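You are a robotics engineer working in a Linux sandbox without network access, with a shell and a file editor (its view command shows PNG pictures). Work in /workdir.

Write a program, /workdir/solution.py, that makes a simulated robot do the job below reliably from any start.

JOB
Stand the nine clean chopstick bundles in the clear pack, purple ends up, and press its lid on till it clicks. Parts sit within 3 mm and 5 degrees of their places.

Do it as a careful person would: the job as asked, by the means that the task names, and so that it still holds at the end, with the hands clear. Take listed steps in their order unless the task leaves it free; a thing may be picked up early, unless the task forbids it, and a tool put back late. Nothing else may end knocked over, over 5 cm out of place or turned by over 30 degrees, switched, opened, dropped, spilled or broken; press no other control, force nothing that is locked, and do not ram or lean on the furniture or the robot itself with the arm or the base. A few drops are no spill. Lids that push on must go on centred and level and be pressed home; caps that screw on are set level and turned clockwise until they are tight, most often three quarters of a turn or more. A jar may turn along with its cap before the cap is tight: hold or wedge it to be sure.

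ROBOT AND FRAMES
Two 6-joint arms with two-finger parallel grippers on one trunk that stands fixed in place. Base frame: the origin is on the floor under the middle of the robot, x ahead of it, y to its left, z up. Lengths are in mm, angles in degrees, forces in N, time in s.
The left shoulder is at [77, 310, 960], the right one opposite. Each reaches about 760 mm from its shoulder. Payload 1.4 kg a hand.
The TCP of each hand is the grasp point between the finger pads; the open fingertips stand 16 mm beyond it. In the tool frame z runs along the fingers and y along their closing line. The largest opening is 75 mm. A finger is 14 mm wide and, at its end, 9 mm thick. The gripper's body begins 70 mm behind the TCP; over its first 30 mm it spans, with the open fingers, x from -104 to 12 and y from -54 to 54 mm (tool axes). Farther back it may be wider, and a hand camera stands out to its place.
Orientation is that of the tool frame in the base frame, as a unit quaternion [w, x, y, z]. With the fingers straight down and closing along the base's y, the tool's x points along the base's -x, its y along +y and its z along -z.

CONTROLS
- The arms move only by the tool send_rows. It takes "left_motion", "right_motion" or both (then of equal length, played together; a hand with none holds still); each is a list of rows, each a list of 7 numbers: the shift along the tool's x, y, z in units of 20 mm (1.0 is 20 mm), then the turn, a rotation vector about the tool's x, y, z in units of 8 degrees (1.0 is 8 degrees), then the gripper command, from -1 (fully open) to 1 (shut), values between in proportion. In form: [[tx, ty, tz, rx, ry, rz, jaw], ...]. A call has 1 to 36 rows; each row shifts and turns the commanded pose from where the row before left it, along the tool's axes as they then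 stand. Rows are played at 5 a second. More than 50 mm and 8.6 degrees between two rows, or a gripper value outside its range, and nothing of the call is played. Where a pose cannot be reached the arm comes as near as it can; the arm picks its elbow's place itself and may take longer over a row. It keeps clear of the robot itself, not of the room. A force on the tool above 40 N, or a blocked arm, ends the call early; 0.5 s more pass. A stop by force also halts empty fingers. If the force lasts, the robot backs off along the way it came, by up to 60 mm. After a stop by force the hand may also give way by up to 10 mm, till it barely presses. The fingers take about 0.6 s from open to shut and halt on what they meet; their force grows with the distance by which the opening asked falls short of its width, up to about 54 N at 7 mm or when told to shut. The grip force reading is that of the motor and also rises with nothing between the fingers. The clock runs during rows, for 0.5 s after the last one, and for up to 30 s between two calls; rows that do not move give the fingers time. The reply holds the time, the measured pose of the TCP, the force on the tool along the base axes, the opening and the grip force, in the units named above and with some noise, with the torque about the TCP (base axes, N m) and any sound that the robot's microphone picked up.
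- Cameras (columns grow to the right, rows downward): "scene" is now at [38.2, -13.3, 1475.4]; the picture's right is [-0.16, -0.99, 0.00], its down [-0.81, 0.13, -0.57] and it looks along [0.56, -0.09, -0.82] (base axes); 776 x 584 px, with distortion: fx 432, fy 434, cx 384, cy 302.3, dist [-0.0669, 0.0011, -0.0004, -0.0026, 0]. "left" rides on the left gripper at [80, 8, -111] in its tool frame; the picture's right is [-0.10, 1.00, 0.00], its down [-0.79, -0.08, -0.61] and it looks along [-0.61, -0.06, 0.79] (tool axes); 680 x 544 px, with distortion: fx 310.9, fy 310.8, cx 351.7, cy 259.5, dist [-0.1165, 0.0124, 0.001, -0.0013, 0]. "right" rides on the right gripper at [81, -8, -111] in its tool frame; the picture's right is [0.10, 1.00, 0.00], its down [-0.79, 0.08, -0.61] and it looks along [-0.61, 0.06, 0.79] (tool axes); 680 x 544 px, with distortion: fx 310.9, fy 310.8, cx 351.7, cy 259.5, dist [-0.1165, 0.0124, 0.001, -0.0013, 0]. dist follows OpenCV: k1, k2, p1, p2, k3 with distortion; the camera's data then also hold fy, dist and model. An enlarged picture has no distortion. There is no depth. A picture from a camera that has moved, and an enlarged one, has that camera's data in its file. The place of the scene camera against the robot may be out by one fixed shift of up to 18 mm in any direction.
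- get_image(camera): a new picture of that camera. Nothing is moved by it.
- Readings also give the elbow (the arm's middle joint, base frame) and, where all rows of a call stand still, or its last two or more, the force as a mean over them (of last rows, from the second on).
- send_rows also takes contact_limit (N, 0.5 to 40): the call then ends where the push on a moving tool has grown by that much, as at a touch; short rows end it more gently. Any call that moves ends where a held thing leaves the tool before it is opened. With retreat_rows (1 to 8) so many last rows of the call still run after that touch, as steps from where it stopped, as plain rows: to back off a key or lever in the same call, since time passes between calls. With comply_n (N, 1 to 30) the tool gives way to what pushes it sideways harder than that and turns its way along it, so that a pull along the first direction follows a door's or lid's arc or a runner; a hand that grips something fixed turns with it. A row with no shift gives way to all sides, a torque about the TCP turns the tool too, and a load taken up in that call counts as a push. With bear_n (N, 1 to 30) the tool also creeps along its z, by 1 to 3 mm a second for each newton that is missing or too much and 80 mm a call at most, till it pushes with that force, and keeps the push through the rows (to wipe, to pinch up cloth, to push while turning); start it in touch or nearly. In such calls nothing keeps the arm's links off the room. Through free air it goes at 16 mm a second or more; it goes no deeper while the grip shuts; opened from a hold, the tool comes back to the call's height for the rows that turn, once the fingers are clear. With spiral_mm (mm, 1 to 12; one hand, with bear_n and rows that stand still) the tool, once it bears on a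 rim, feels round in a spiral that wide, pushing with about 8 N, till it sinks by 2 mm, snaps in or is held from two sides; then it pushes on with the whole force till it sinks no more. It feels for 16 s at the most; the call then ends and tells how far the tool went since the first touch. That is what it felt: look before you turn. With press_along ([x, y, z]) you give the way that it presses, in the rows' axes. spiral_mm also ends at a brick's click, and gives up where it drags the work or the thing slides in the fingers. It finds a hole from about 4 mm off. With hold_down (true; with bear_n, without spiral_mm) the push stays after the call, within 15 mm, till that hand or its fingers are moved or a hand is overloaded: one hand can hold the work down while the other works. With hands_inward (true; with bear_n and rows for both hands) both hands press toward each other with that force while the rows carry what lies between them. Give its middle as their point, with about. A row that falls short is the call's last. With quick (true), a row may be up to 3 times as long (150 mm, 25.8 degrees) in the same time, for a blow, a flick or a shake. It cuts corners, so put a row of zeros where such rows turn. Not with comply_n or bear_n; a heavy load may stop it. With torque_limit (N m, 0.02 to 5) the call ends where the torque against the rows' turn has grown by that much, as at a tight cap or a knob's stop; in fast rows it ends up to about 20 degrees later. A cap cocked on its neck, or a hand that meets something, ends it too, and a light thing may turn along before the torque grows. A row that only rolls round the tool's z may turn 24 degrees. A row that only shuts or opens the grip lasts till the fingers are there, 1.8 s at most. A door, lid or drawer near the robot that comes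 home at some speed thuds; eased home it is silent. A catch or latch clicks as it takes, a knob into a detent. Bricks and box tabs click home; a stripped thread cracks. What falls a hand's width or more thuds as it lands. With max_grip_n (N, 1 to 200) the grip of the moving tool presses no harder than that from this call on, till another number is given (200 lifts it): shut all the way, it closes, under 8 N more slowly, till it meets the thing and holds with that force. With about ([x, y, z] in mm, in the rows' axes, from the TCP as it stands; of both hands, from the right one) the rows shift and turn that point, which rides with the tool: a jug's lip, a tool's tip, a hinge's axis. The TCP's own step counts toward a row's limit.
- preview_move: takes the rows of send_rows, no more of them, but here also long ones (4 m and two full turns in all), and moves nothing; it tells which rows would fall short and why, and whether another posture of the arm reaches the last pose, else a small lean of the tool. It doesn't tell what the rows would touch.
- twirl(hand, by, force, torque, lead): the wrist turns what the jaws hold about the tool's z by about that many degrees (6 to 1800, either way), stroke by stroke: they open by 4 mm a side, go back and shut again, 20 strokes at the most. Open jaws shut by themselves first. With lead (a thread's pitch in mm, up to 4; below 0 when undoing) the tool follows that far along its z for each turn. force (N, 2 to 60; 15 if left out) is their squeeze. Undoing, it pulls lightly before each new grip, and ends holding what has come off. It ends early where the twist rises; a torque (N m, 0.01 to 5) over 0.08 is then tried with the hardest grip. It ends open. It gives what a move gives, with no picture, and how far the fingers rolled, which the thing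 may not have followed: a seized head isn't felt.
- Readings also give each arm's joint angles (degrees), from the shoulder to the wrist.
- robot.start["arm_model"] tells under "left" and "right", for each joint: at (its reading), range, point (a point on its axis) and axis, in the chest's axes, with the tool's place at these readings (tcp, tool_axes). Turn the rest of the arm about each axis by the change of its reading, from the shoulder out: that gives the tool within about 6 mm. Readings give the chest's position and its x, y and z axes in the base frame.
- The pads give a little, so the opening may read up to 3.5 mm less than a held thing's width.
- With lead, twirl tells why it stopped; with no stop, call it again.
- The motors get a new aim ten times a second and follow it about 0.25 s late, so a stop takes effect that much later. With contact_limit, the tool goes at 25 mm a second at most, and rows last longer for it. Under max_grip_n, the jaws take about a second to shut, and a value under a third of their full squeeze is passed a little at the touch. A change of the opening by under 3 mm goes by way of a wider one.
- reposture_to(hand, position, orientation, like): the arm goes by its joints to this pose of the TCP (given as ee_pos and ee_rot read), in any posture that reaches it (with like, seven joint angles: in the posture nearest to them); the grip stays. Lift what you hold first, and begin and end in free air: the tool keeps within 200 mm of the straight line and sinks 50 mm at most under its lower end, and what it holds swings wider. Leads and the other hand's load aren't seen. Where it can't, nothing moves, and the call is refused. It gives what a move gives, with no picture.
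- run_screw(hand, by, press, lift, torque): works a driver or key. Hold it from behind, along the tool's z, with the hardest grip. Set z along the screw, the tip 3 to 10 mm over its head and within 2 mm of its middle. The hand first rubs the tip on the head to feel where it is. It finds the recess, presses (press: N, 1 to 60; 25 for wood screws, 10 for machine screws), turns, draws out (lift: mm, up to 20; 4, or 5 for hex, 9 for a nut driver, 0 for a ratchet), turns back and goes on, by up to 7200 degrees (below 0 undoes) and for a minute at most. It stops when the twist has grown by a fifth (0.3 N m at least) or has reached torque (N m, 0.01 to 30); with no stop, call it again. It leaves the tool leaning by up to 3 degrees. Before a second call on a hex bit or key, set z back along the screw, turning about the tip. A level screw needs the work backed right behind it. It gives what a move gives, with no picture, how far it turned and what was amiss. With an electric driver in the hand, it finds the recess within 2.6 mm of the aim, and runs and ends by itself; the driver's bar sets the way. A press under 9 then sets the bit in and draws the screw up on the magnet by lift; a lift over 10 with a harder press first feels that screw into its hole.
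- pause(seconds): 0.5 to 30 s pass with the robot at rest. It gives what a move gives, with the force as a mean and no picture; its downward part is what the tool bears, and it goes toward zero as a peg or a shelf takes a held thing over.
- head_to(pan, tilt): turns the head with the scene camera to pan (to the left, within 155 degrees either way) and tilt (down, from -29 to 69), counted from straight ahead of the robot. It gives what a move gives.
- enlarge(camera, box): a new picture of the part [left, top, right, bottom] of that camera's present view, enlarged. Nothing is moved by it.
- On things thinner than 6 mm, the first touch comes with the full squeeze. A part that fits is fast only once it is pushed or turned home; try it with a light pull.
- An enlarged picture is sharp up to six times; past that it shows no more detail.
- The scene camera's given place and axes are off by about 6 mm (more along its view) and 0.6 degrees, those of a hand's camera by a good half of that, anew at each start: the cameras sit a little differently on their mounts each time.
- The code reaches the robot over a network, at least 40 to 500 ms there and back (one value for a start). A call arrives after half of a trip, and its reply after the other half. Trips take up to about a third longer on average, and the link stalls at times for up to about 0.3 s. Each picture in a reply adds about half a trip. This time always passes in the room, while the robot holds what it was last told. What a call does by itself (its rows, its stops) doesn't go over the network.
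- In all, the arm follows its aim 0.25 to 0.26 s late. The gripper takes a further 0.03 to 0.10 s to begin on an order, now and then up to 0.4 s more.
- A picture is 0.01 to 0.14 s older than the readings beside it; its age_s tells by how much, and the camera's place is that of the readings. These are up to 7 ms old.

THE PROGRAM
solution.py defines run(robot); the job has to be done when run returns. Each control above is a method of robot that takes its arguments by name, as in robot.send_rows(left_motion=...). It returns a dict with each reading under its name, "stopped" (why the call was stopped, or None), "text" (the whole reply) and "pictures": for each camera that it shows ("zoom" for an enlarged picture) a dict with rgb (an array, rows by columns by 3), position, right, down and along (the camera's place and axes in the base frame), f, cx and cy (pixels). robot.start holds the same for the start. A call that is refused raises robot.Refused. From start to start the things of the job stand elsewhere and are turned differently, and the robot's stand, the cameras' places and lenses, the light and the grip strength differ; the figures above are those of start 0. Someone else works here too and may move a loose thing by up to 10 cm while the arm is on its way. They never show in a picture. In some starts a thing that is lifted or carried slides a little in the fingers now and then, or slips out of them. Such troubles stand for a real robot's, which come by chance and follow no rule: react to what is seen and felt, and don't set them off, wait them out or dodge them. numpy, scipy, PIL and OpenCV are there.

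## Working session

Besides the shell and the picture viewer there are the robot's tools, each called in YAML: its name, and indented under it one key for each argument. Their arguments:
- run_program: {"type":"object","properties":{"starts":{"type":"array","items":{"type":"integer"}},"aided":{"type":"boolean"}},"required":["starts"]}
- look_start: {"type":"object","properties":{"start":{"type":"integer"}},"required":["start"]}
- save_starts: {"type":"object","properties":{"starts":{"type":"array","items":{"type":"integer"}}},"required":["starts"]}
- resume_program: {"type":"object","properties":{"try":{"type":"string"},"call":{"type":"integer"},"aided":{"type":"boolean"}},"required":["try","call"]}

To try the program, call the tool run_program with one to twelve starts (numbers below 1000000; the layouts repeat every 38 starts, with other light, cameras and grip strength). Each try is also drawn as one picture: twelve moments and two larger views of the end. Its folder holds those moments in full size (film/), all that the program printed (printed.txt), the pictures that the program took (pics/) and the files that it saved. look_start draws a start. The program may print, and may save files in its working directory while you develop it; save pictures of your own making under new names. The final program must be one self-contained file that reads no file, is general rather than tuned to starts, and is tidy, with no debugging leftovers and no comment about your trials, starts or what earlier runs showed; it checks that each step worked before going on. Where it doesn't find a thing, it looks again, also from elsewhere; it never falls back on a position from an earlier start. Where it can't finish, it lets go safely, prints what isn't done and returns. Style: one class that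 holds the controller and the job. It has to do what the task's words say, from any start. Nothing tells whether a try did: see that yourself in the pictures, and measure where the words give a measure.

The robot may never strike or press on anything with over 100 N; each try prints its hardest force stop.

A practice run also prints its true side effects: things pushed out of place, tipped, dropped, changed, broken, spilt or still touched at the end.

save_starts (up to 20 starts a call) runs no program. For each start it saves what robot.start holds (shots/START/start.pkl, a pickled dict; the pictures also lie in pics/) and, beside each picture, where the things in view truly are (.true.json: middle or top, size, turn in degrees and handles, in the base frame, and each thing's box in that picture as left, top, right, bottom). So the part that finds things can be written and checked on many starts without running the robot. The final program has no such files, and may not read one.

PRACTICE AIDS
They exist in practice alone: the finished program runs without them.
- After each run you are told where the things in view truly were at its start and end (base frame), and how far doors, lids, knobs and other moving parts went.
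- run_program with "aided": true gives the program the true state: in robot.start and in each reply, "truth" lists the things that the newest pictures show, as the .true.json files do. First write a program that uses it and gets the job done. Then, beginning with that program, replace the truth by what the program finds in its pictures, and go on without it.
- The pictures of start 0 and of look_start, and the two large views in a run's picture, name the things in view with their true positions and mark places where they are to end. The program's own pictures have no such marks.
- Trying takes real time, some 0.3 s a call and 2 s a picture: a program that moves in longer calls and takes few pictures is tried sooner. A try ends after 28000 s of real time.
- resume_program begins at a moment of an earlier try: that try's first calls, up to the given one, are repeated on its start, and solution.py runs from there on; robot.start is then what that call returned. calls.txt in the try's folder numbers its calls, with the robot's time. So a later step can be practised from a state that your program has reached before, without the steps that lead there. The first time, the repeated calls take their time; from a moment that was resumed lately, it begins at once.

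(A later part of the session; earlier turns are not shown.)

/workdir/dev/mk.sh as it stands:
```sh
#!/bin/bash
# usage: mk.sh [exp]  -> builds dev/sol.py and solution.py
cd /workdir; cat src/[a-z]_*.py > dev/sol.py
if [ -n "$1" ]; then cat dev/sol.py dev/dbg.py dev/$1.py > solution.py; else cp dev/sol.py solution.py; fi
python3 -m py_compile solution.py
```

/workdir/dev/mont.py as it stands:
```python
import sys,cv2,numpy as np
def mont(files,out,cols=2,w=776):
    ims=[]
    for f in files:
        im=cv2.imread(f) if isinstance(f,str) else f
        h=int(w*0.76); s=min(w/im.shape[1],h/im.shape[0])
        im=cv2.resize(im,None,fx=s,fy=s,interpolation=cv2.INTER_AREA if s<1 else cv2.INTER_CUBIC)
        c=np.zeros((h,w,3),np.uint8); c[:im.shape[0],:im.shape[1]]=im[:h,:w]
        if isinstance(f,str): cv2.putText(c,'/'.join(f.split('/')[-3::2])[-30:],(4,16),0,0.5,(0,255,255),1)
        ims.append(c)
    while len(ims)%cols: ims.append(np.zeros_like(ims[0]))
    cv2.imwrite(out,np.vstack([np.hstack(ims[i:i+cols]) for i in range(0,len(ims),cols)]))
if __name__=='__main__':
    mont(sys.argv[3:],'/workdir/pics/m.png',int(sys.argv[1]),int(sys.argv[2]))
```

run_program:
  starts: [191,195,198,201,203,207,210,212,215,218,222,225]

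```text
start 191: the program ran to its end; ended at 1300 s after 569 calls; force stops 0; side effects: none; picture: runs/032_start191/film.png
truly, at the start (base frame, mm): chopstick bundle middle [514.0, -39.0, 752.0], turned -81.0 degrees; chopstick bundle middle [435.0, 22.0, 752.0], turned -91.0 degrees; chopstick bundle middle [412.0, 87.0, 752.0], turned -91.0 degrees; chopstick bundle middle [453.0, 136.0, 752.0], turned -91.0 degrees; chopstick bundle middle [424.0, 192.0, 752.0], turned -89.0 degrees; chopstick bundle middle [420.0, -269.0, 752.0], turned -87.0 degrees; chopstick bundle middle [444.0, -379.0, 752.0], turned -89.0 degrees; chopstick bundle middle [449.0, -439.0, 752.0], turned -91.0 degrees; chopstick bundle middle [467.0, -511.0, 752.0], turned -96.0 degrees; clear lid middle [575.0, -170.0, 822.0], turned 98.0 degrees; yellow chopstick rest middle [320.0, -605.0, 748.0], turned 5.0 degrees; scrap tray middle [335.0, 445.0, 752.0], turned -90.0 degrees; thumb nut middle [460.0, 325.0, 747.0], turned -90.0 degrees; thumb nut middle [460.0, 375.0, 747.0], turned -90.0 degrees; blue chopstick rest middle [320.0, -675.0, 748.0], turned -6.0 degrees; cover clip middle [520.0, 325.0, 749.0], turned -90.0 degrees
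truly, at the end (base frame, mm): chopstick bundle middle [415.0, -181.0, 872.0], turned -90.0 degrees; chopstick bundle middle [416.0, -119.0, 872.0], turned 90.0 degrees; chopstick bundle middle [384.0, -183.0, 872.0], turned -90.0 degrees; chopstick bundle middle [387.0, -121.0, 872.0], turned -90.0 degrees; chopstick bundle middle [353.0, -151.0, 872.0], turned 90.0 degrees; chopstick bundle middle [415.0, -152.0, 872.0], turned -90.0 degrees; chopstick bundle middle [385.0, -152.0, 872.0], turned 90.0 degrees; chopstick bundle middle [353.0, -181.0, 872.0], turned -90.0 degrees; chopstick bundle middle [353.0, -120.0, 872.0], turned 90.0 degrees; clear lid middle [385.0, -151.0, 949.0], turned 90.0 degrees; yellow chopstick rest middle [320.0, -605.0, 748.0], turned 5.0 degrees; scrap tray middle [335.0, 445.0, 752.0], turned -90.0 degrees; blue chopstick rest middle [320.0, -675.0, 748.0], turned -6.0 degrees; element cover middle [420.0, 500.0, 747.0], turned -90.0 degrees; spoilt bundle middle [433.0, -324.0, 752.0], turned -89.0 degrees; thumb nut middle [460.0, 375.0, 747.0], turned -90.0 degrees
Setback: the bundle is not where it was.
Setback: a move was stopped in row 22 (right hand): the arm was blocked; the commanded pose is now the measured one.
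Setback: the bundle slipped out of the fingers.
Done: nine bundles stand in the pack and the lid has clicked home.

start 195: the program ran to its end; ended at 1359 s after 563 calls; force stops 0; side effects: none; picture: runs/032_start195/film.png
truly, at the start (base frame, mm): chopstick bundle middle [518.0, 13.0, 752.0], turned -85.0 degrees; chopstick bundle middle [467.0, 76.0, 752.0], turned -89.0 degrees; chopstick bundle middle [474.0, 126.0, 752.0], turned -90.0 degrees; chopstick bundle middle [493.0, 186.0, 752.0], turned -92.0 degrees; chopstick bundle middle [474.0, 242.0, 752.0], turned -89.0 degrees; chopstick bundle middle [468.0, -224.0, 752.0], turned -88.0 degrees; chopstick bundle middle [513.0, -338.0, 752.0], turned -90.0 degrees; chopstick bundle middle [467.0, -385.0, 752.0], turned -92.0 degrees; chopstick bundle middle [505.0, -450.0, 752.0], turned -90.0 degrees; clear lid middle [658.0, -124.0, 822.0], turned 83.0 degrees; clear pack middle [435.0, -100.0, 818.0], turned -90.0 degrees; scrap tray middle [385.0, 495.0, 752.0], turned -90.0 degrees; spoilt bundle middle [483.0, -274.0, 752.0], turned -89.0 degrees; thumb nut middle [510.0, 425.0, 747.0], turned -90.0 degrees; element cover middle [470.0, 550.0, 747.0], turned -90.0 degrees; thumb nut middle [510.0, 375.0, 747.0], turned -90.0 degrees
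truly, at the end (base frame, mm): chopstick bundle middle [465.0, -131.0, 872.0], turned 89.0 degrees; chopstick bundle middle [467.0, -69.0, 872.0], turned -90.0 degrees; chopstick bundle middle [435.0, -131.0, 872.0], turned 90.0 degrees; chopstick bundle middle [434.0, -101.0, 872.0], turned 90.0 degrees; chopstick bundle middle [403.0, -99.0, 872.0], turned 90.0 degrees; chopstick bundle middle [465.0, -101.0, 872.0], turned -90.0 degrees; chopstick bundle middle [434.0, -70.0, 872.0], turned 90.0 degrees; chopstick bundle middle [403.0, -131.0, 872.0], turned -90.0 degrees; chopstick bundle middle [404.0, -69.0, 872.0], turned 89.0 degrees; clear lid middle [435.0, -100.0, 949.0], turned -90.0 degrees; yellow chopstick rest middle [370.0, -555.0, 748.0], turned 5.0 degrees; scrap tray middle [385.0, 495.0, 752.0], turned -90.0 degrees; blue chopstick rest middle [370.0, -625.0, 748.0], turned -6.0 degrees; element cover middle [470.0, 550.0, 747.0], turned -90.0 degrees; thumb nut middle [510.0, 425.0, 747.0], turned -90.0 degrees; thumb nut middle [510.0, 375.0, 747.0], turned -90.0 degrees
Setback: the lid is not where it was.
Done: nine bundles stand in the pack and the lid has clicked home.

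start 198: the program ran to its end; ended at 1010 s after 491 calls; force stops 0; side effects: none; picture: runs/032_start198/film.png
truly, at the start (base frame, mm): chopstick bundle middle [411.0, 18.0, 752.0], turned -94.0 degrees; chopstick bundle middle [394.0, 79.0, 752.0], turned -89.0 degrees; chopstick bundle middle [374.0, 132.0, 752.0], turned -92.0 degrees; chopstick bundle middle [401.0, 186.0, 752.0], turned -94.0 degrees; chopstick bundle middle [370.0, 244.0, 752.0], turned -90.0 degrees; chopstick bundle middle [445.0, -199.0, 752.0], turned -86.0 degrees; chopstick bundle middle [394.0, -329.0, 752.0], turned -89.0 degrees; chopstick bundle middle [369.0, -383.0, 752.0], turned -89.0 degrees; chopstick bundle middle [395.0, -464.0, 752.0], turned -86.0 degrees; clear lid middle [506.0, -81.0, 822.0], turned -101.0 degrees; clear pack middle [335.0, -100.0, 818.0], turned -90.0 degrees; spoilt bundle middle [383.0, -274.0, 752.0], turned -89.0 degrees; thumb nut middle [410.0, 375.0, 747.0], turned -90.0 degrees; thumb nut middle [410.0, 425.0, 747.0], turned -90.0 degrees; cover clip middle [470.0, 375.0, 749.0], turned -90.0 degrees; scrap tray middle [285.0, 495.0, 752.0], turned -90.0 degrees
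truly, at the end (base frame, mm): chopstick bundle middle [365.0, -131.0, 872.0], turned -90.0 degrees; chopstick bundle middle [366.0, -101.0, 872.0], turned -90.0 degrees; chopstick bundle middle [366.0, -70.0, 872.0], turned -90.0 degrees; chopstick bundle middle [334.0, -100.0, 872.0], turned -90.0 degrees; chopstick bundle middle [303.0, -131.0, 872.0], turned 90.0 degrees; chopstick bundle middle [303.0, -69.0, 872.0], turned -90.0 degrees; chopstick bundle middle [334.0, -131.0, 872.0], turned 90.0 degrees; chopstick bundle middle [334.0, -69.0, 872.0], turned -90.0 degrees; chopstick bundle middle [304.0, -100.0, 872.0], turned 90.0 degrees; clear lid middle [336.0, -101.0, 949.0], turned -90.0 degrees; yellow chopstick rest middle [270.0, -555.0, 748.0], turned 5.0 degrees; scrap tray middle [285.0, 495.0, 752.0], turned -90.0 degrees; blue chopstick rest middle [270.0, -625.0, 748.0], turned -6.0 degrees; element cover middle [370.0, 550.0, 747.0], turned -90.0 degrees; thumb nut middle [410.0, 425.0, 747.0], turned -90.0 degrees; thumb nut middle [410.0, 375.0, 747.0], turned -90.0 degrees
Done: nine bundles stand in the pack and the lid has clicked home.

start 201: the program ran to its end; ended at 1149 s after 537 calls; force stops 0; side effects: none; picture: runs/032_start201/film.png
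truly, at the start (base frame, mm): chopstick bundle middle [486.0, 55.0, 752.0], turned -86.0 degrees; chopstick bundle middle [462.0, 119.0, 752.0], turned -93.0 degrees; chopstick bundle middle [485.0, 185.0, 752.0], turned -89.0 degrees; chopstick bundle middle [483.0, 236.0, 752.0], turned -91.0 degrees; chopstick bundle middle [509.0, 285.0, 752.0], turned -89.0 degrees; chopstick bundle middle [477.0, -166.0, 752.0], turned -86.0 degrees; chopstick bundle middle [495.0, -279.0, 752.0], turned -89.0 degrees; chopstick bundle middle [509.0, -334.0, 752.0], turned -91.0 degrees; chopstick bundle middle [489.0, -436.0, 752.0], turned -95.0 degrees; clear lid middle [636.0, -58.0, 822.0], turned 164.0 degrees; yellow chopstick rest middle [370.0, -505.0, 748.0], turned 5.0 degrees; scrap tray middle [385.0, 545.0, 752.0], turned -90.0 degrees; blue chopstick rest middle [370.0, -575.0, 748.0], turned -6.0 degrees; thumb nut middle [510.0, 425.0, 747.0], turned -90.0 degrees; thumb nut middle [510.0, 475.0, 747.0], turned -90.0 degrees; element cover middle [470.0, 600.0, 747.0], turned -90.0 degrees
truly, at the end (base frame, mm): chopstick bundle middle [403.0, -18.0, 872.0], turned -90.0 degrees; chopstick bundle middle [468.0, -50.0, 872.0], turned -90.0 degrees; chopstick bundle middle [466.0, -19.0, 872.0], turned -90.0 degrees; chopstick bundle middle [434.0, -51.0, 872.0], turned -91.0 degrees; chopstick bundle middle [403.0, -81.0, 872.0], turned 89.0 degrees; chopstick bundle middle [466.0, -80.0, 872.0], turned -90.0 degrees; chopstick bundle middle [434.0, -79.0, 872.0], turned 89.0 degrees; chopstick bundle middle [438.0, -20.0, 872.0], turned -90.0 degrees; chopstick bundle middle [403.0, -48.0, 872.0], turned 90.0 degrees; clear lid middle [436.0, -49.0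, 949.0], turned 90.0 degrees; yellow chopstick rest middle [370.0, -505.0, 748.0], turned 5.0 degrees; scrap tray middle [385.0, 545.0, 752.0], turned -90.0 degrees; blue chopstick rest middle [370.0, -575.0, 748.0], turned -6.0 degrees; element cover middle [470.0, 600.0, 747.0], turned -90.0 degrees; thumb nut middle [510.0, 475.0, 747.0], turned -90.0 degrees; thumb nut middle [510.0, 425.0, 747.0], turned -90.0 degrees
Done: nine bundles stand in the pack and the lid has clicked home.

start 203: the program ran to its end; ended at 1160 s after 554 calls; force stops 0; side effects: none; picture: runs/032_start203/film.png
truly, at the start (base frame, mm): chopstick bundle middle [558.0, 14.0, 752.0], turned -84.0 degrees; chopstick bundle middle [535.0, 72.0, 752.0], turned -91.0 degrees; chopstick bundle middle [503.0, 134.0, 752.0], turned -91.0 degrees; chopstick bundle middle [551.0, 186.0, 752.0], turned -87.0 degrees; chopstick bundle middle [536.0, 241.0, 752.0], turned -90.0 degrees; chopstick bundle middle [526.0, -203.0, 752.0], turned -88.0 degrees; chopstick bundle middle [556.0, -325.0, 752.0], turned -90.0 degrees; chopstick bundle middle [585.0, -391.0, 752.0], turned -91.0 degrees; chopstick bundle middle [513.0, -468.0, 752.0], turned -83.0 degrees; clear lid middle [651.0, -88.0, 822.0], turned -89.0 degrees; scrap tray middle [435.0, 495.0, 752.0], turned -90.0 degrees; yellow chopstick rest middle [420.0, -555.0, 748.0], turned 5.0 degrees; blue chopstick rest middle [420.0, -625.0, 748.0], turned -6.0 degrees; element cover middle [520.0, 550.0, 747.0], turned -90.0 degrees; thumb nut middle [560.0, 425.0, 747.0], turned -90.0 degrees; thumb nut middle [560.0, 375.0, 747.0], turned -90.0 degrees
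truly, at the end (base frame, mm): chopstick bundle middle [452.0, -69.0, 872.0], turned -90.0 degrees; chopstick bundle middle [515.0, -101.0, 872.0], turned -90.0 degrees; chopstick bundle middle [516.0, -69.0, 872.0], turned 89.0 degrees; chopstick bundle middle [485.0, -102.0, 872.0], turned -90.0 degrees; chopstick bundle middle [453.0, -132.0, 872.0], turned -90.0 degrees; chopstick bundle middle [516.0, -131.0, 872.0], turned -90.0 degrees; chopstick bundle middle [485.0, -132.0, 872.0], turned 90.0 degrees; chopstick bundle middle [483.0, -69.0, 872.0], turned -90.0 degrees; chopstick bundle middle [454.0, -100.0, 872.0], turned 90.0 degrees; clear lid middle [485.0, -101.0, 949.0], turned -90.0 degrees; scrap tray middle [435.0, 495.0, 752.0], turned -90.0 degrees; yellow chopstick rest middle [420.0, -555.0, 748.0], turned 5.0 degrees; blue chopstick rest middle [420.0, -625.0, 748.0], turned -6.0 degrees; element cover middle [520.0, 550.0, 747.0], turned -90.0 degrees; thumb nut middle [560.0, 425.0, 747.0], turned -90.0 degrees; thumb nut middle [560.0, 375.0, 747.0], turned -90.0 degrees
Done: nine bundles stand in the pack and the lid has clicked home.

start 207: the program ran to its end; ended at 1190 s after 547 calls; force stops 0; side effects: none; picture: runs/032_start207/film.png
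truly, at the start (base frame, mm): chopstick bundle middle [563.0, 121.0, 752.0], turned -86.0 degrees; chopstick bundle middle [550.0, 172.0, 752.0], turned -90.0 degrees; chopstick bundle middle [529.0, 231.0, 752.0], turned -90.0 degrees; chopstick bundle middle [520.0, 293.0, 752.0], turned -89.0 degrees; chopstick bundle middle [524.0, 342.0, 752.0], turned -89.0 degrees; chopstick bundle middle [532.0, -113.0, 752.0], turned -95.0 degrees; chopstick bundle middle [550.0, -232.0, 752.0], turned -86.0 degrees; chopstick bundle middle [532.0, -284.0, 752.0], turned -89.0 degrees; chopstick bundle middle [559.0, -365.0, 752.0], turned -79.0 degrees; clear lid middle [670.0, 7.0, 822.0], turned 133.0 degrees; yellow chopstick rest middle [420.0, -455.0, 748.0], turned 5.0 degrees; blue chopstick rest middle [420.0, -525.0, 748.0], turned -6.0 degrees; scrap tray middle [435.0, 595.0, 752.0], turned -90.0 degrees; thumb nut middle [560.0, 475.0, 747.0], turned -90.0 degrees; thumb nut middle [560.0, 525.0, 747.0], turned -90.0 degrees; element cover middle [520.0, 650.0, 747.0], turned -90.0 degrees
truly, at the end (base frame, mm): chopstick bundle middle [517.0, -29.0, 872.0], turned -90.0 degrees; chopstick bundle middle [517.0, 32.0, 872.0], turned -90.0 degrees; chopstick bundle middle [485.0, -30.0, 872.0], turned 90.0 degrees; chopstick bundle middle [485.0, 31.0, 872.0], turned -90.0 degrees; chopstick bundle middle [454.0, 1.0, 872.0], turned -90.0 degrees; chopstick bundle middle [517.0, 1.0, 872.0], turned -90.0 degrees; chopstick bundle middle [486.0, 1.0, 872.0], turned 90.0 degrees; chopstick bundle middle [454.0, -32.0, 872.0], turned -89.0 degrees; chopstick bundle middle [454.0, 32.0, 872.0], turned 90.0 degrees; clear lid middle [485.0, 0.0, 949.0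], turned 91.0 degrees; yellow chopstick rest middle [420.0, -455.0, 748.0], turned 5.0 degrees; blue chopstick rest middle [420.0, -525.0, 748.0], turned -6.0 degrees; scrap tray middle [435.0, 595.0, 752.0], turned -90.0 degrees; thumb nut middle [560.0, 475.0, 747.0], turned -90.0 degrees; thumb nut middle [560.0, 525.0, 747.0], turned -90.0 degrees; element cover middle [520.0, 650.0, 747.0], turned -90.0 degrees
Done: nine bundles stand in the pack and the lid has clicked home.

start 210: the program ran to its end; ended at 1379 s after 599 calls; force stops 0; side effects: none; picture: runs/032_start210/film.png
truly, at the start (base frame, mm): chopstick bundle middle [552.0, 8.0, 752.0], turned -86.0 degrees; chopstick bundle middle [472.0, 78.0, 752.0], turned -91.0 degrees; chopstick bundle middle [441.0, 138.0, 752.0], turned -90.0 degrees; chopstick bundle middle [495.0, 184.0, 752.0], turned -91.0 degrees; chopstick bundle middle [520.0, 236.0, 752.0], turned -87.0 degrees; chopstick bundle middle [476.0, -228.0, 752.0], turned -89.0 degrees; chopstick bundle middle [584.0, -331.0, 752.0], turned -91.0 degrees; chopstick bundle middle [482.0, -383.0, 752.0], turned -90.0 degrees; chopstick bundle middle [459.0, -472.0, 752.0], turned -91.0 degrees; clear lid middle [694.0, -112.0, 822.0], turned 90.0 degrees; clear pack middle [435.0, -100.0, 818.0], turned -90.0 degrees; scrap tray middle [385.0, 495.0, 752.0], turned -90.0 degrees; spoilt bundle middle [483.0, -274.0, 752.0], turned -89.0 degrees; thumb nut middle [510.0, 425.0, 747.0], turned -90.0 degrees; thumb nut middle [510.0, 375.0, 747.0], turned -90.0 degrees; element cover middle [470.0, 550.0, 747.0], turned -90.0 degrees
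truly, at the end (base frame, mm): chopstick bundle middle [466.0, -130.0, 872.0], turned -90.0 degrees; chopstick bundle middle [466.0, -99.0, 872.0], turned -90.0 degrees; chopstick bundle middle [465.0, -70.0, 872.0], turned -91.0 degrees; chopstick bundle middle [435.0, -100.0, 872.0], turned -90.0 degrees; chopstick bundle middle [403.0, -130.0, 872.0], turned 90.0 degrees; chopstick bundle middle [403.0, -68.0, 872.0], turned -90.0 degrees; chopstick bundle middle [436.0, -130.0, 872.0], turned 89.0 degrees; chopstick bundle middle [435.0, -70.0, 872.0], turned -90.0 degrees; chopstick bundle middle [403.0, -99.0, 872.0], turned 90.0 degrees; clear lid middle [435.0, -100.0, 949.0], turned -90.0 degrees; scrap tray middle [385.0, 495.0, 752.0], turned -90.0 degrees; yellow chopstick rest middle [370.0, -555.0, 748.0], turned 5.0 degrees; blue chopstick rest middle [370.0, -625.0, 748.0], turned -6.0 degrees; element cover middle [470.0, 550.0, 747.0], turned -90.0 degrees; thumb nut middle [510.0, 425.0, 747.0], turned -90.0 degrees; thumb nut middle [510.0, 375.0, 747.0], turned -90.0 degrees
Setback: the bundle slipped out of the fingers.
Setback: the lid is not where it was.
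Done: nine bundles stand in the pack and the lid has clicked home.

start 212: the program ran to its end; ended at 1394 s after 550 calls; force stops 0; side effects: none; picture: runs/032_start212/film.png
truly, at the start (base frame, mm): chopstick bundle middle [455.0, 40.0, 752.0], turned -91.0 degrees; chopstick bundle middle [449.0, 110.0, 752.0], turned -99.0 degrees; chopstick bundle middle [448.0, 182.0, 752.0], turned -86.0 degrees; chopstick bundle middle [475.0, 246.0, 752.0], turned -90.0 degrees; chopstick bundle middle [474.0, 292.0, 752.0], turned -89.0 degrees; chopstick bundle middle [474.0, -158.0, 752.0], turned -95.0 degrees; chopstick bundle middle [491.0, -279.0, 752.0], turned -90.0 degrees; chopstick bundle middle [508.0, -328.0, 752.0], turned -87.0 degrees; chopstick bundle middle [475.0, -415.0, 752.0], turned -99.0 degrees; clear lid middle [683.0, -49.0, 822.0], turned -151.0 degrees; yellow chopstick rest middle [370.0, -505.0, 748.0], turned 5.0 degrees; blue chopstick rest middle [370.0, -575.0, 748.0], turned -6.0 degrees; scrap tray middle [385.0, 545.0, 752.0], turned -90.0 degrees; thumb nut middle [510.0, 425.0, 747.0], turned -90.0 degrees; thumb nut middle [510.0, 475.0, 747.0], turned -90.0 degrees; element cover middle [470.0, 600.0, 747.0], turned -90.0 degrees
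truly, at the end (base frame, mm): chopstick bundle middle [403.0, -21.0, 872.0], turned -90.0 degrees; chopstick bundle middle [465.0, -50.0, 872.0], turned -90.0 degrees; chopstick bundle middle [468.0, -19.0, 872.0], turned 90.0 degrees; chopstick bundle middle [434.0, -51.0, 872.0], turned -90.0 degrees; chopstick bundle middle [406.0, -80.0, 872.0], turned 90.0 degrees; chopstick bundle middle [468.0, -82.0, 872.0], turned -89.0 degrees; chopstick bundle middle [437.0, -81.0, 872.0], turned -90.0 degrees; chopstick bundle middle [435.0, -20.0, 872.0], turned -90.0 degrees; chopstick bundle middle [405.0, -49.0, 872.0], turned 90.0 degrees; clear lid middle [436.0, -50.0, 949.0], turned 90.0 degrees; yellow chopstick rest middle [370.0, -505.0, 748.0], turned 5.0 degrees; blue chopstick rest middle [370.0, -575.0, 748.0], turned -6.0 degrees; scrap tray middle [385.0, 545.0, 752.0], turned -90.0 degrees; thumb nut middle [510.0, 475.0, 747.0], turned -90.0 degrees; element cover middle [470.0, 600.0, 747.0], turned -90.0 degrees; thumb nut middle [510.0, 425.0, 747.0], turned -90.0 degrees
Done: nine bundles stand in the pack and the lid has clicked home.

start 215: the program ran to its end; ended at 1160 s after 541 calls; force stops 0; side effects: none; picture: runs/032_start215/film.png
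truly, at the start (base frame, mm): chopstick bundle middle [498.0, -40.0, 752.0], turned -87.0 degrees; chopstick bundle middle [448.0, 20.0, 752.0], turned -90.0 degrees; chopstick bundle middle [490.0, 74.0, 752.0], turned -95.0 degrees; chopstick bundle middle [486.0, 142.0, 752.0], turned -90.0 degrees; chopstick bundle middle [481.0, 197.0, 752.0], turned -88.0 degrees; chopstick bundle middle [470.0, -267.0, 752.0], turned -87.0 degrees; chopstick bundle middle [464.0, -381.0, 752.0], turned -91.0 degrees; chopstick bundle middle [527.0, -434.0, 752.0], turned -91.0 degrees; chopstick bundle middle [522.0, -526.0, 752.0], turned -80.0 degrees; clear lid middle [624.0, -160.0, 822.0], turned -106.0 degrees; clear pack middle [435.0, -150.0, 818.0], turned -90.0 degrees; scrap tray middle [385.0, 445.0, 752.0], turned -90.0 degrees; spoilt bundle middle [483.0, -324.0, 752.0], turned -89.0 degrees; thumb nut middle [510.0, 325.0, 747.0], turned -90.0 degrees; thumb nut middle [510.0, 375.0, 747.0], turned -90.0 degrees; element cover middle [470.0, 500.0, 747.0], turned -90.0 degrees
truly, at the end (base frame, mm): chopstick bundle middle [466.0, -179.0, 872.0], turned -90.0 degrees; chopstick bundle middle [465.0, -118.0, 872.0], turned -90.0 degrees; chopstick bundle middle [434.0, -180.0, 872.0], turned -90.0 degrees; chopstick bundle middle [434.0, -117.0, 872.0], turned -90.0 degrees; chopstick bundle middle [403.0, -150.0, 872.0], turned 90.0 degrees; chopstick bundle middle [465.0, -150.0, 872.0], turned -90.0 degrees; chopstick bundle middle [434.0, -150.0, 872.0], turned 90.0 degrees; chopstick bundle middle [403.0, -181.0, 872.0], turned -90.0 degrees; chopstick bundle middle [403.0, -119.0, 872.0], turned 90.0 degrees; clear lid middle [436.0, -149.0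, 949.0], turned 90.0 degrees; scrap tray middle [385.0, 445.0, 752.0], turned -90.0 degrees; yellow chopstick rest middle [370.0, -605.0, 748.0], turned 5.0 degrees; element cover middle [470.0, 500.0, 747.0], turned -90.0 degrees; blue chopstick rest middle [370.0, -675.0, 748.0], turned -6.0 degrees; spoilt bundle middle [483.0, -324.0, 752.0], turned -89.0 degrees; thumb nut middle [510.0, 375.0, 747.0], turned -90.0 degrees
Setback: the lid is not where it was.
Done: nine bundles stand in the pack and the lid has clicked home.

start 218: the program ran to its end; ended at 1185 s after 514 calls; force stops 0; side effects: none; picture: runs/032_start218/film.png
truly, at the start (base frame, mm): chopstick bundle middle [442.0, -37.0, 752.0], turned -89.0 degrees; chopstick bundle middle [424.0, 19.0, 752.0], turned -85.0 degrees; chopstick bundle middle [443.0, 83.0, 752.0], turned -89.0 degrees; chopstick bundle middle [419.0, 131.0, 752.0], turned -90.0 degrees; chopstick bundle middle [409.0, 187.0, 752.0], turned -87.0 degrees; chopstick bundle middle [437.0, -247.0, 752.0], turned -84.0 degrees; chopstick bundle middle [456.0, -380.0, 752.0], turned -93.0 degrees; chopstick bundle middle [432.0, -433.0, 752.0], turned -90.0 degrees; chopstick bundle middle [548.0, -497.0, 752.0], turned -85.0 degrees; clear lid middle [521.0, -135.0, 822.0], turned -168.0 degrees; clear pack middle [385.0, -150.0, 818.0], turned -90.0 degrees; spoilt bundle middle [433.0, -324.0, 752.0], turned -89.0 degrees; scrap tray middle [335.0, 445.0, 752.0], turned -90.0 degrees; thumb nut middle [460.0, 325.0, 747.0], turned -90.0 degrees; thumb nut middle [460.0, 375.0, 747.0], turned -90.0 degrees; cover clip middle [520.0, 325.0, 749.0], turned -90.0 degrees
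truly, at the end (base frame, mm): chopstick bundle middle [416.0, -180.0, 872.0], turned -90.0 degrees; chopstick bundle middle [415.0, -149.0, 872.0], turned -90.0 degrees; chopstick bundle middle [416.0, -118.0, 872.0], turned -90.0 degrees; chopstick bundle middle [384.0, -149.0, 872.0], turned -90.0 degrees; chopstick bundle middle [354.0, -181.0, 872.0], turned 90.0 degrees; chopstick bundle middle [353.0, -119.0, 872.0], turned -90.0 degrees; chopstick bundle middle [387.0, -180.0, 872.0], turned 90.0 degrees; chopstick bundle middle [384.0, -119.0, 872.0], turned -90.0 degrees; chopstick bundle middle [354.0, -149.0, 872.0], turned 90.0 degrees; clear lid middle [386.0, -149.0, 949.0], turned 90.0 degrees; scrap tray middle [335.0, 445.0, 752.0], turned -90.0 degrees; yellow chopstick rest middle [320.0, -605.0, 748.0], turned 5.0 degrees; element cover middle [420.0, 500.0, 747.0], turned -90.0 degrees; blue chopstick rest middle [320.0, -675.0, 748.0], turned -6.0 degrees; thumb nut middle [460.0, 375.0, 747.0], turned -90.0 degrees; spoilt bundle middle [433.0, -324.0, 752.0], turned -89.0 degrees
Done: nine bundles stand in the pack and the lid has clicked home.

start 222: the program ran to its end; ended at 994 s after 488 calls; force stops 0; side effects: none; picture: runs/032_start222/film.png
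truly, at the start (base frame, mm): chopstick bundle middle [592.0, 164.0, 752.0], turned -87.0 degrees; chopstick bundle middle [557.0, 216.0, 752.0], turned -91.0 degrees; chopstick bundle middle [483.0, 281.0, 752.0], turned -88.0 degrees; chopstick bundle middle [507.0, 336.0, 752.0], turned -87.0 degrees; chopstick bundle middle [500.0, 393.0, 752.0], turned -88.0 degrees; chopstick bundle middle [561.0, -50.0, 752.0], turned -81.0 degrees; chopstick bundle middle [514.0, -173.0, 752.0], turned -90.0 degrees; chopstick bundle middle [561.0, -229.0, 752.0], turned -90.0 degrees; chopstick bundle middle [515.0, -310.0, 752.0], turned -74.0 degrees; clear lid middle [662.0, 59.0, 822.0], turned -97.0 degrees; blue chopstick rest middle [420.0, -475.0, 748.0], turned -6.0 degrees; yellow chopstick rest middle [420.0, -405.0, 748.0], turned 5.0 degrees; scrap tray middle [435.0, 645.0, 752.0], turned -90.0 degrees; thumb nut middle [560.0, 525.0, 747.0], turned -90.0 degrees; thumb nut middle [560.0, 575.0, 747.0], turned -90.0 degrees; black chopstick middle [600.0, -445.0, 758.0], turned 0.0 degrees
truly, at the end (base frame, mm): chopstick bundle middle [455.0, 19.0, 872.0], turned 90.0 degrees; chopstick bundle middle [519.0, 49.0, 872.0], turned 90.0 degrees; chopstick bundle middle [485.0, 50.0, 872.0], turned -91.0 degrees; chopstick bundle middle [486.0, 18.0, 872.0], turned 90.0 degrees; chopstick bundle middle [455.0, 51.0, 872.0], turned -90.0 degrees; chopstick bundle middle [516.0, 81.0, 872.0], turned -90.0 degrees; chopstick bundle middle [518.0, 18.0, 872.0], turned -90.0 degrees; chopstick bundle middle [485.0, 80.0, 872.0], turned 90.0 degrees; chopstick bundle middle [454.0, 82.0, 872.0], turned 90.0 degrees; clear lid middle [486.0, 50.0, 950.0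], turned -89.0 degrees; blue chopstick rest middle [420.0, -475.0, 748.0], turned -6.0 degrees; yellow chopstick rest middle [420.0, -405.0, 748.0], turned 5.0 degrees; scrap tray middle [435.0, 645.0, 752.0], turned -90.0 degrees; thumb nut middle [560.0, 525.0, 747.0], turned -90.0 degrees; thumb nut middle [560.0, 575.0, 747.0], turned -90.0 degrees; bamboo case middle [505.0, -715.0, 753.0], turned -90.0 degrees
Done: nine bundles stand in the pack and the lid has clicked home.

start 225: the program ran to its end; ended at 1262 s after 588 calls; force stops 0; side effects: none; picture: runs/032_start225/film.png
truly, at the start (base frame, mm): chopstick bundle middle [453.0, 121.0, 752.0], turned -93.0 degrees; chopstick bundle middle [453.0, 179.0, 752.0], turned -90.0 degrees; chopstick bundle middle [409.0, 230.0, 752.0], turned -92.0 degrees; chopstick bundle middle [441.0, 282.0, 752.0], turned -91.0 degrees; chopstick bundle middle [432.0, 336.0, 752.0], turned -92.0 degrees; chopstick bundle middle [400.0, -105.0, 752.0], turned -92.0 degrees; chopstick bundle middle [397.0, -228.0, 752.0], turned -88.0 degrees; chopstick bundle middle [415.0, -278.0, 752.0], turned -91.0 degrees; chopstick bundle middle [510.0, -330.0, 752.0], turned -90.0 degrees; clear lid middle [606.0, 14.0, 822.0], turned -100.0 degrees; clear pack middle [385.0, 0.0, 818.0], turned -90.0 degrees; yellow chopstick rest middle [320.0, -455.0, 748.0], turned 5.0 degrees; blue chopstick rest middle [320.0, -525.0, 748.0], turned -6.0 degrees; red chopstick middle [500.0, -467.0, 758.0], turned 0.0 degrees; green chopstick middle [500.0, -439.0, 758.0], turned 0.0 degrees; black chopstick middle [500.0, -495.0, 758.0], turned 0.0 degrees
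truly, at the end (base frame, mm): chopstick bundle middle [416.0, -1.0, 872.0], turned -90.0 degrees; chopstick bundle middle [387.0, 29.0, 872.0], turned -90.0 degrees; chopstick bundle middle [386.0, -32.0, 872.0], turned -91.0 degrees; chopstick bundle middle [353.0, -2.0, 872.0], turned 89.0 degrees; chopstick bundle middle [353.0, -31.0, 872.0], turned -90.0 degrees; chopstick bundle middle [416.0, 30.0, 872.0], turned -90.0 degrees; chopstick bundle middle [416.0, -32.0, 872.0], turned 90.0 degrees; chopstick bundle middle [387.0, -2.0, 872.0], turned 89.0 degrees; chopstick bundle middle [354.0, 31.0, 872.0], turned 89.0 degrees; clear lid middle [386.0, -1.0, 949.0], turned -90.0 degrees; yellow chopstick rest middle [320.0, -455.0, 748.0], turned 5.0 degrees; blue chopstick rest middle [320.0, -525.0, 748.0], turned -6.0 degrees; scrap tray middle [335.0, 595.0, 752.0], turned -90.0 degrees; thumb nut middle [460.0, 475.0, 747.0], turned -90.0 degrees; thumb nut middle [460.0, 525.0, 747.0], turned -90.0 degrees; element cover middle [420.0, 650.0, 747.0], turned -90.0 degrees
Setback: the bundle slipped out of the fingers.
Setback: the right hand missed.
Done: nine bundles stand in the pack and the lid has clicked home.
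```

```bash
cd /workdir/dev; export OMP_NUM_THREADS=1; python3 ends.py 032; ls ../runs/032_start222; cat ../runs/032_start222/printed.txt; tail -40 ../runs/032_start222/calls.txt | cut -c1-260; cat ends.py
```

```text
calls.txt
film
film.png
pics
printed.txt
solution.py
Done: nine bundles stand in the pack and the lid has clicked home.
449 935.7 s send_rows
450 936.9 s send_rows
451 943.0 s send_rows
452 944.9 s send_rows
453 950.9 s send_rows
454 951.7 s send_rows
455 953.7 s send_rows
456 954.5 s send_rows
457 955.3 s send_rows
458 956.2 s send_rows
459 957.2 s send_rows
460 958.2 s send_rows
461 959.2 s send_rows
462 960.2 s send_rows
463 961.2 s send_rows
464 962.2 s send_rows
465 963.2 s send_rows
466 964.2 s send_rows
467 965.2 s send_rows
468 966.2 s send_rows
469 967.2 s send_rows
470 968.2 s send_rows
471 969.1 s send_rows
472 970.1 s send_rows
473 971.2 s send_rows
474 972.2 s send_rows
475 973.2 s send_rows
476 974.2 s send_rows
477 975.2 s send_rows
478 976.1 s send_rows
479 977.1 s send_rows
480 978.1 s send_rows
481 979.1 s send_rows
482 980.1 s send_rows
483 981.1 s send_rows
484 982.1 s send_rows
485 986.3 s send_rows
486 988.1 s send_rows
487 993.8 s send_rows
488 993.9 s enlarge
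import sys,glob,cv2
from mont import mont
ims=[]
for d in sorted(glob.glob('/workdir/runs/%s_*'%sys.argv[1])):
    f=sorted(glob.glob(d+'/pics/*zoom*.png')+glob.glob(d+'/pics/*zoom*.jpg'))
    if not f: continue
    im=cv2.imread(f[-1]); cv2.putText(im,d.split('start')[-1]+' '+f[-1].split('/')[-1][:4],(8,40),0,1.3,(0,255,255),3); ims.append(im)
mont(ims,'/workdir/pics/m.png',4,470)
```

```bash
cd /workdir/runs/032_start191; cat printed.txt; grep -n -i "block\|stop" calls.txt | cut -c1-300 | head; ls pics | head -100 | tr '\n' ' '
```

```text
Setback: the bundle is not where it was.
Setback: a move was stopped in row 22 (right hand): the arm was blocked; the commanded pose is now the measured one.
Setback: the bundle slipped out of the fingers.
Done: nine bundles stand in the pack and the lid has clicked home.
000_left.json 000_left.png 000_right.json 000_right.png 000_scene.json 000_scene.png 005_scene.json 005_scene.png 006_zoom.json 006_zoom.png 007_zoom.json 007_zoom.png 008_zoom.json 008_zoom.png 009_zoom.json 009_zoom.png 010_scene.json 010_scene.png 014_left.json 014_left.png 016_left.json 016_left.png 020_left.json 020_left.png 023_left.json 023_left.png 028_right.json 028_right.png 031_right.json 031_right.png 035_right.json 035_right.png 037_right.json 037_right.png 044_right.json 044_right.png 054_zoom.json 054_zoom.png 056_left.json 056_left.png 067_zoom.json 067_zoom.png 068_left.json 068_left.png 090_zoom.json 090_zoom.png 093_right.json 093_right.png 105_zoom.json 105_zoom.png 107_left.json 107_left.png 115_zoom.json 115_zoom.png 116_left.json 116_left.png 136_zoom.json 136_zoom.png 140_right.json 140_right.png 151_zoom.json 151_zoom.png 154_left.json 154_left.png 162_zoom.json 162_zoom.png 163_left.json 163_left.png 180_zoom.json 180_zoom.png 184_right.json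 184_right.png 190_zoom.json 190_zoom.png 191_scene.json 191_scene.png 194_left.json 194_left.png 196_left.json 196_left.png 198_left.json 198_left.png 201_left.json 201_left.png 205_right.json 205_right.png 207_right.json 207_right.png 210_right.json 210_right.png 212_right.json 212_right.png 217_right.json 217_right.png 227_zoom.json 227_zoom.png 230_left.json 230_left.png 238_zoom.json 238_zoom.png 
```

View /workdir/pics/m.png

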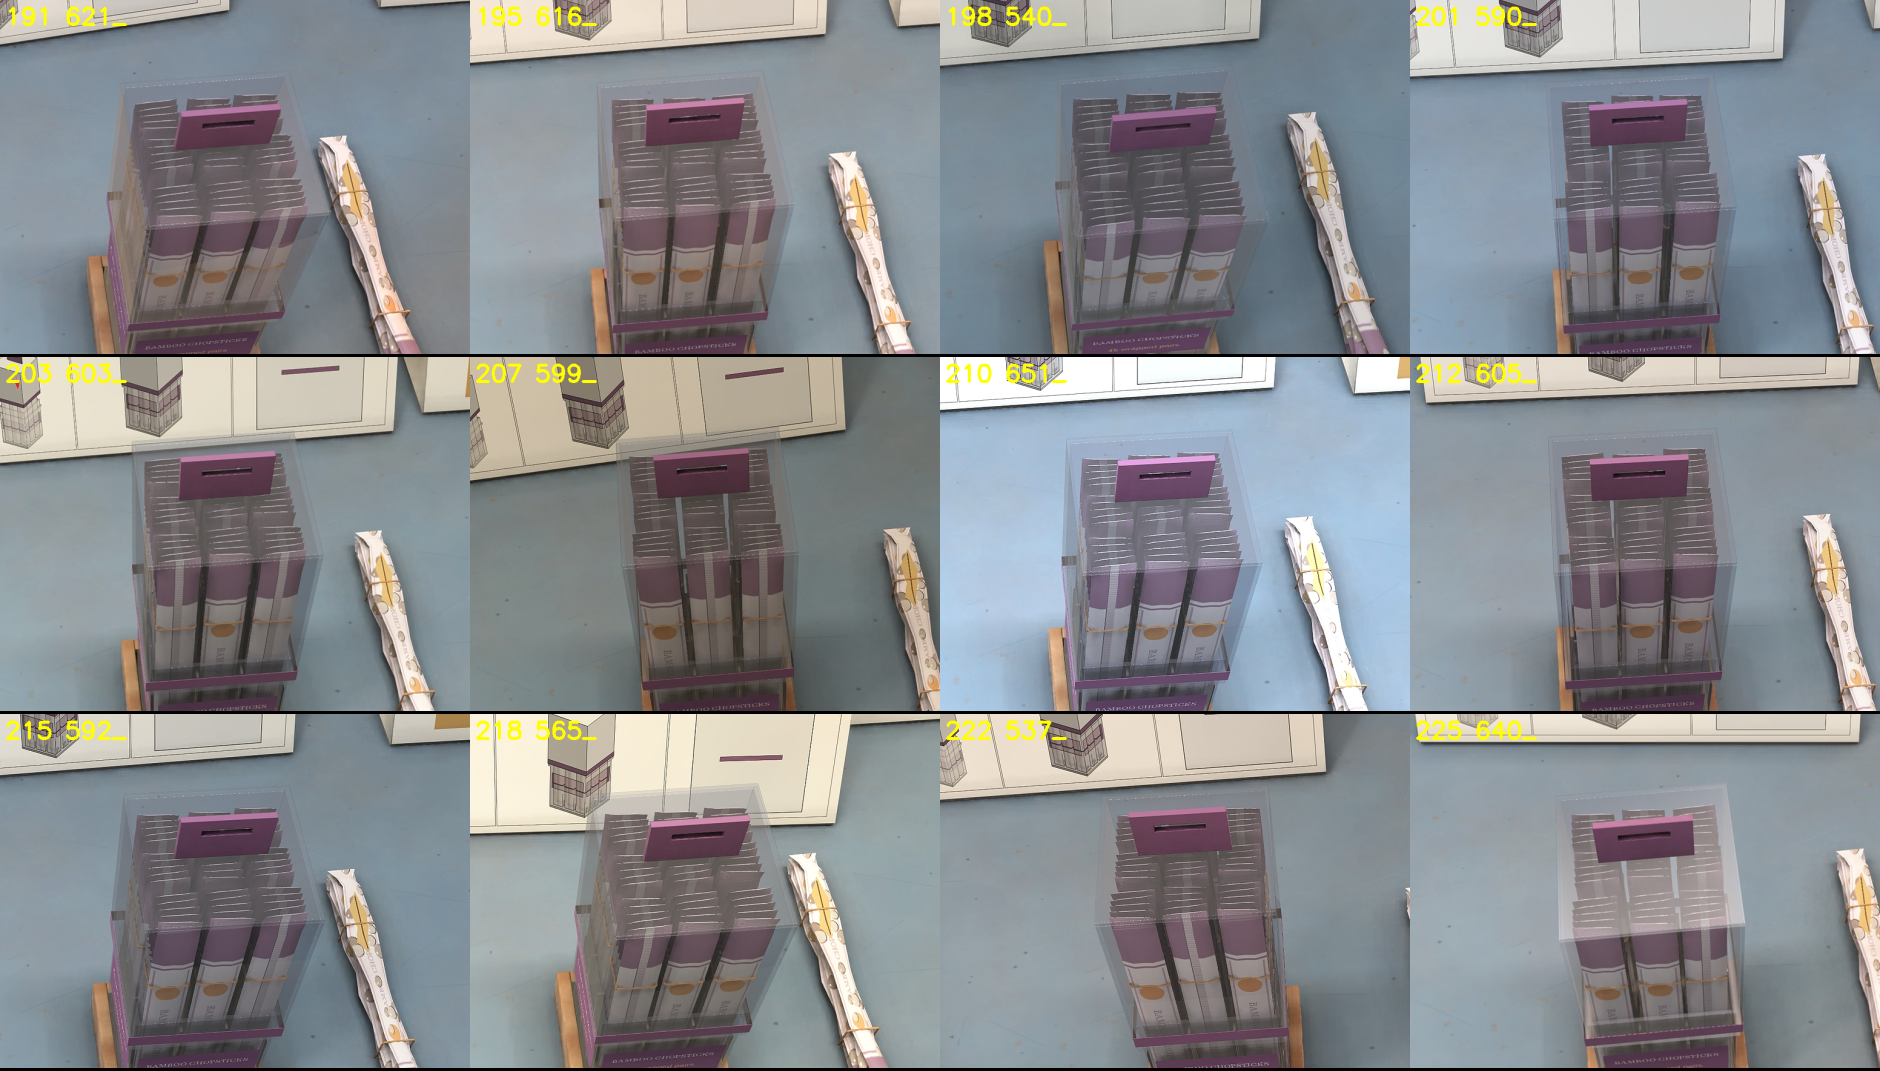

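```bash
cd /workdir; cp solution.py dev/plain_032.py; dev/mk.sh exp_h; cat dev/calls.py; cat dev/runstat.py
```

```text
from fake import *
from sol import *
import sys
st,log=pickle.load(open(f'../runs/{sys.argv[1]}/log.pkl','rb'))
a,b=int(sys.argv[2]),int(sys.argv[3]) if len(sys.argv)>3 else None
for i,(n,k,r) in list(enumerate(log,1))[a:b]:
    if n in('get_image','enlarge'): print(i,n,k); continue
    sides=[s for s in SIGN if s+'_motion' in k] or list(SIGN); o=[]
    for s in sides:
        T=pose(r[s+'_ee_pos'],Rotation.from_quat(np.roll(r[s+'_ee_rot'],-1)).as_matrix())
        o+=[s[0],len(k.get(s+'_motion',[])),np.round(T[:3,3],1).tolist(),'q',joints(s,T)[0].round().astype(int).tolist(),'w',r[s+'_gripper_width'],'F',r[s+'_wrist_force']]
    x={a:b for a,b in k.items() if 'motion' not in a}
    ex=[l for l in r['text'].split('\n') if not l.startswith(('left_','right_','chest','head','time','left joints','right joints'))]
    print(i,'%.0fs'%r['time'],*o,x or '',*ex)
import sys,glob,pickle,re,numpy as np
for d in sorted(glob.glob('/workdir/runs/%s_*'%sys.argv[1])):
    try: st,log=pickle.load(open(d+'/log.pkl','rb'))
    except Exception: continue
    N=open(d+'/notes.txt').read().split('\n')
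    ins=sorted({int(l.split()[0]) for l in N if "'scene'] bundle" in l and ' bo' in l and ' fo' in l})
    lid=[int(l.split()[0]) for l in N if "['scene'] lid" in l]
    F=[(round(float(np.linalg.norm(r[s+'_wrist_force']))),i+1) for i,(n,k,r) in enumerate(log) for s in('left','right') if s+'_motion' in k]
    print(d[-8:],'looks',len(ins),'lid',lid,'forces>6',[(i,f) for f,i in F if f>6 and i<len(log)-28],[(i+1,r['heard']) for i,(n,k,r) in enumerate(log) if r.get('heard')])
```

run_program:
  starts: [222,191]

```text
start 222: the program ran to its end; ended at 995 s after 498 calls; force stops 0; side effects: none; picture: runs/033_start222/film.png
truly, at the start (base frame, mm): chopstick bundle middle [592.0, 164.0, 752.0], turned -87.0 degrees; chopstick bundle middle [557.0, 216.0, 752.0], turned -91.0 degrees; chopstick bundle middle [483.0, 281.0, 752.0], turned -88.0 degrees; chopstick bundle middle [507.0, 336.0, 752.0], turned -87.0 degrees; chopstick bundle middle [500.0, 393.0, 752.0], turned -88.0 degrees; chopstick bundle middle [561.0, -50.0, 752.0], turned -81.0 degrees; chopstick bundle middle [514.0, -173.0, 752.0], turned -90.0 degrees; chopstick bundle middle [561.0, -229.0, 752.0], turned -90.0 degrees; chopstick bundle middle [515.0, -310.0, 752.0], turned -74.0 degrees; clear lid middle [662.0, 59.0, 822.0], turned -97.0 degrees; blue chopstick rest middle [420.0, -475.0, 748.0], turned -6.0 degrees; yellow chopstick rest middle [420.0, -405.0, 748.0], turned 5.0 degrees; scrap tray middle [435.0, 645.0, 752.0], turned -90.0 degrees; thumb nut middle [560.0, 525.0, 747.0], turned -90.0 degrees; thumb nut middle [560.0, 575.0, 747.0], turned -90.0 degrees; black chopstick middle [600.0, -445.0, 758.0], turned 0.0 degrees
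truly, at the end (base frame, mm): chopstick bundle middle [456.0, 19.0, 872.0], turned 90.0 degrees; chopstick bundle middle [517.0, 50.0, 872.0], turned 90.0 degrees; chopstick bundle middle [486.0, 51.0, 872.0], turned -90.0 degrees; chopstick bundle middle [486.0, 19.0, 872.0], turned 90.0 degrees; chopstick bundle middle [454.0, 50.0, 872.0], turned -90.0 degrees; chopstick bundle middle [517.0, 82.0, 872.0], turned -90.0 degrees; chopstick bundle middle [515.0, 20.0, 872.0], turned 90.0 degrees; chopstick bundle middle [484.0, 80.0, 872.0], turned 90.0 degrees; chopstick bundle middle [453.0, 82.0, 872.0], turned 90.0 degrees; clear lid middle [485.0, 50.0, 949.0], turned -90.0 degrees; blue chopstick rest middle [420.0, -475.0, 748.0], turned -6.0 degrees; yellow chopstick rest middle [420.0, -405.0, 748.0], turned 5.0 degrees; scrap tray middle [435.0, 645.0, 752.0], turned -90.0 degrees; thumb nut middle [560.0, 525.0, 747.0], turned -90.0 degrees; thumb nut middle [560.0, 575.0, 747.0], turned -90.0 degrees; bamboo case middle [505.0, -715.0, 753.0], turned -90.0 degrees
[498] Done: nine bundles stand in the pack and the lid has clicked home.

start 191: the program ran to its end; ended at 1946 s after 785 calls; force stops 0; side effects: none; picture: runs/033_start191/film.png
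truly, at the start (base frame, mm): chopstick bundle middle [514.0, -39.0, 752.0], turned -81.0 degrees; chopstick bundle middle [435.0, 22.0, 752.0], turned -91.0 degrees; chopstick bundle middle [412.0, 87.0, 752.0], turned -91.0 degrees; chopstick bundle middle [453.0, 136.0, 752.0], turned -91.0 degrees; chopstick bundle middle [424.0, 192.0, 752.0], turned -89.0 degrees; chopstick bundle middle [420.0, -269.0, 752.0], turned -87.0 degrees; chopstick bundle middle [444.0, -379.0, 752.0], turned -89.0 degrees; chopstick bundle middle [449.0, -439.0, 752.0], turned -91.0 degrees; chopstick bundle middle [467.0, -511.0, 752.0], turned -96.0 degrees; clear lid middle [575.0, -170.0, 822.0], turned 98.0 degrees; yellow chopstick rest middle [320.0, -605.0, 748.0], turned 5.0 degrees; scrap tray middle [335.0, 445.0, 752.0], turned -90.0 degrees; thumb nut middle [460.0, 325.0, 747.0], turned -90.0 degrees; thumb nut middle [460.0, 375.0, 747.0], turned -90.0 degrees; blue chopstick rest middle [320.0, -675.0, 748.0], turned -6.0 degrees; cover clip middle [520.0, 325.0, 749.0], turned -90.0 degrees
truly, at the end (base frame, mm): chopstick bundle middle [418.0, -182.0, 872.0], turned -90.0 degrees; chopstick bundle middle [417.0, -119.0, 872.0], turned -90.0 degrees; chopstick bundle middle [384.0, -182.0, 872.0], turned -90.0 degrees; chopstick bundle middle [383.0, -121.0, 872.0], turned -90.0 degrees; chopstick bundle middle [353.0, -151.0, 872.0], turned 89.0 degrees; chopstick bundle middle [418.0, -150.0, 872.0], turned -90.0 degrees; chopstick bundle middle [384.0, -150.0, 872.0], turned 90.0 degrees; chopstick bundle middle [352.0, -182.0, 872.0], turned -90.0 degrees; chopstick bundle middle [353.0, -119.0, 872.0], turned 90.0 degrees; clear lid middle [385.0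, -150.0, 949.0], turned 90.0 degrees; yellow chopstick rest middle [320.0, -605.0, 748.0], turned 5.0 degrees; scrap tray middle [335.0, 445.0, 752.0], turned -90.0 degrees; blue chopstick rest middle [320.0, -675.0, 748.0], turned -6.0 degrees; element cover middle [420.0, 500.0, 747.0], turned -90.0 degrees; spoilt bundle middle [433.0, -324.0, 752.0], turned -89.0 degrees; thumb nut middle [460.0, 375.0, 747.0], turned -90.0 degrees
[150] Setback: the bundle is not where it was.
[202] Setback: the bundle slipped out of the fingers.
[232] Setback: the bundle is not where it was.
[360] Setback: the bundle slipped out of the fingers.
[402] Setback: a move was stopped in row 1 (right hand): the arm was blocked; the commanded pose is now the measured one.
[406] Setback: a move was stopped in row 22 (right hand): the arm was blocked; the commanded pose is now the measured one.
[410] Setback: the bundle slipped out of the fingers.
[549] Setback: the bundle slipped out of the fingers.
[588] Setback: the right hand missed.
[594] Setback: a move was stopped in row 30 (right hand): the arm was blocked; the commanded pose is now the measured one.
[785] Done: nine bundles stand in the pack and the lid has clicked home.
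```

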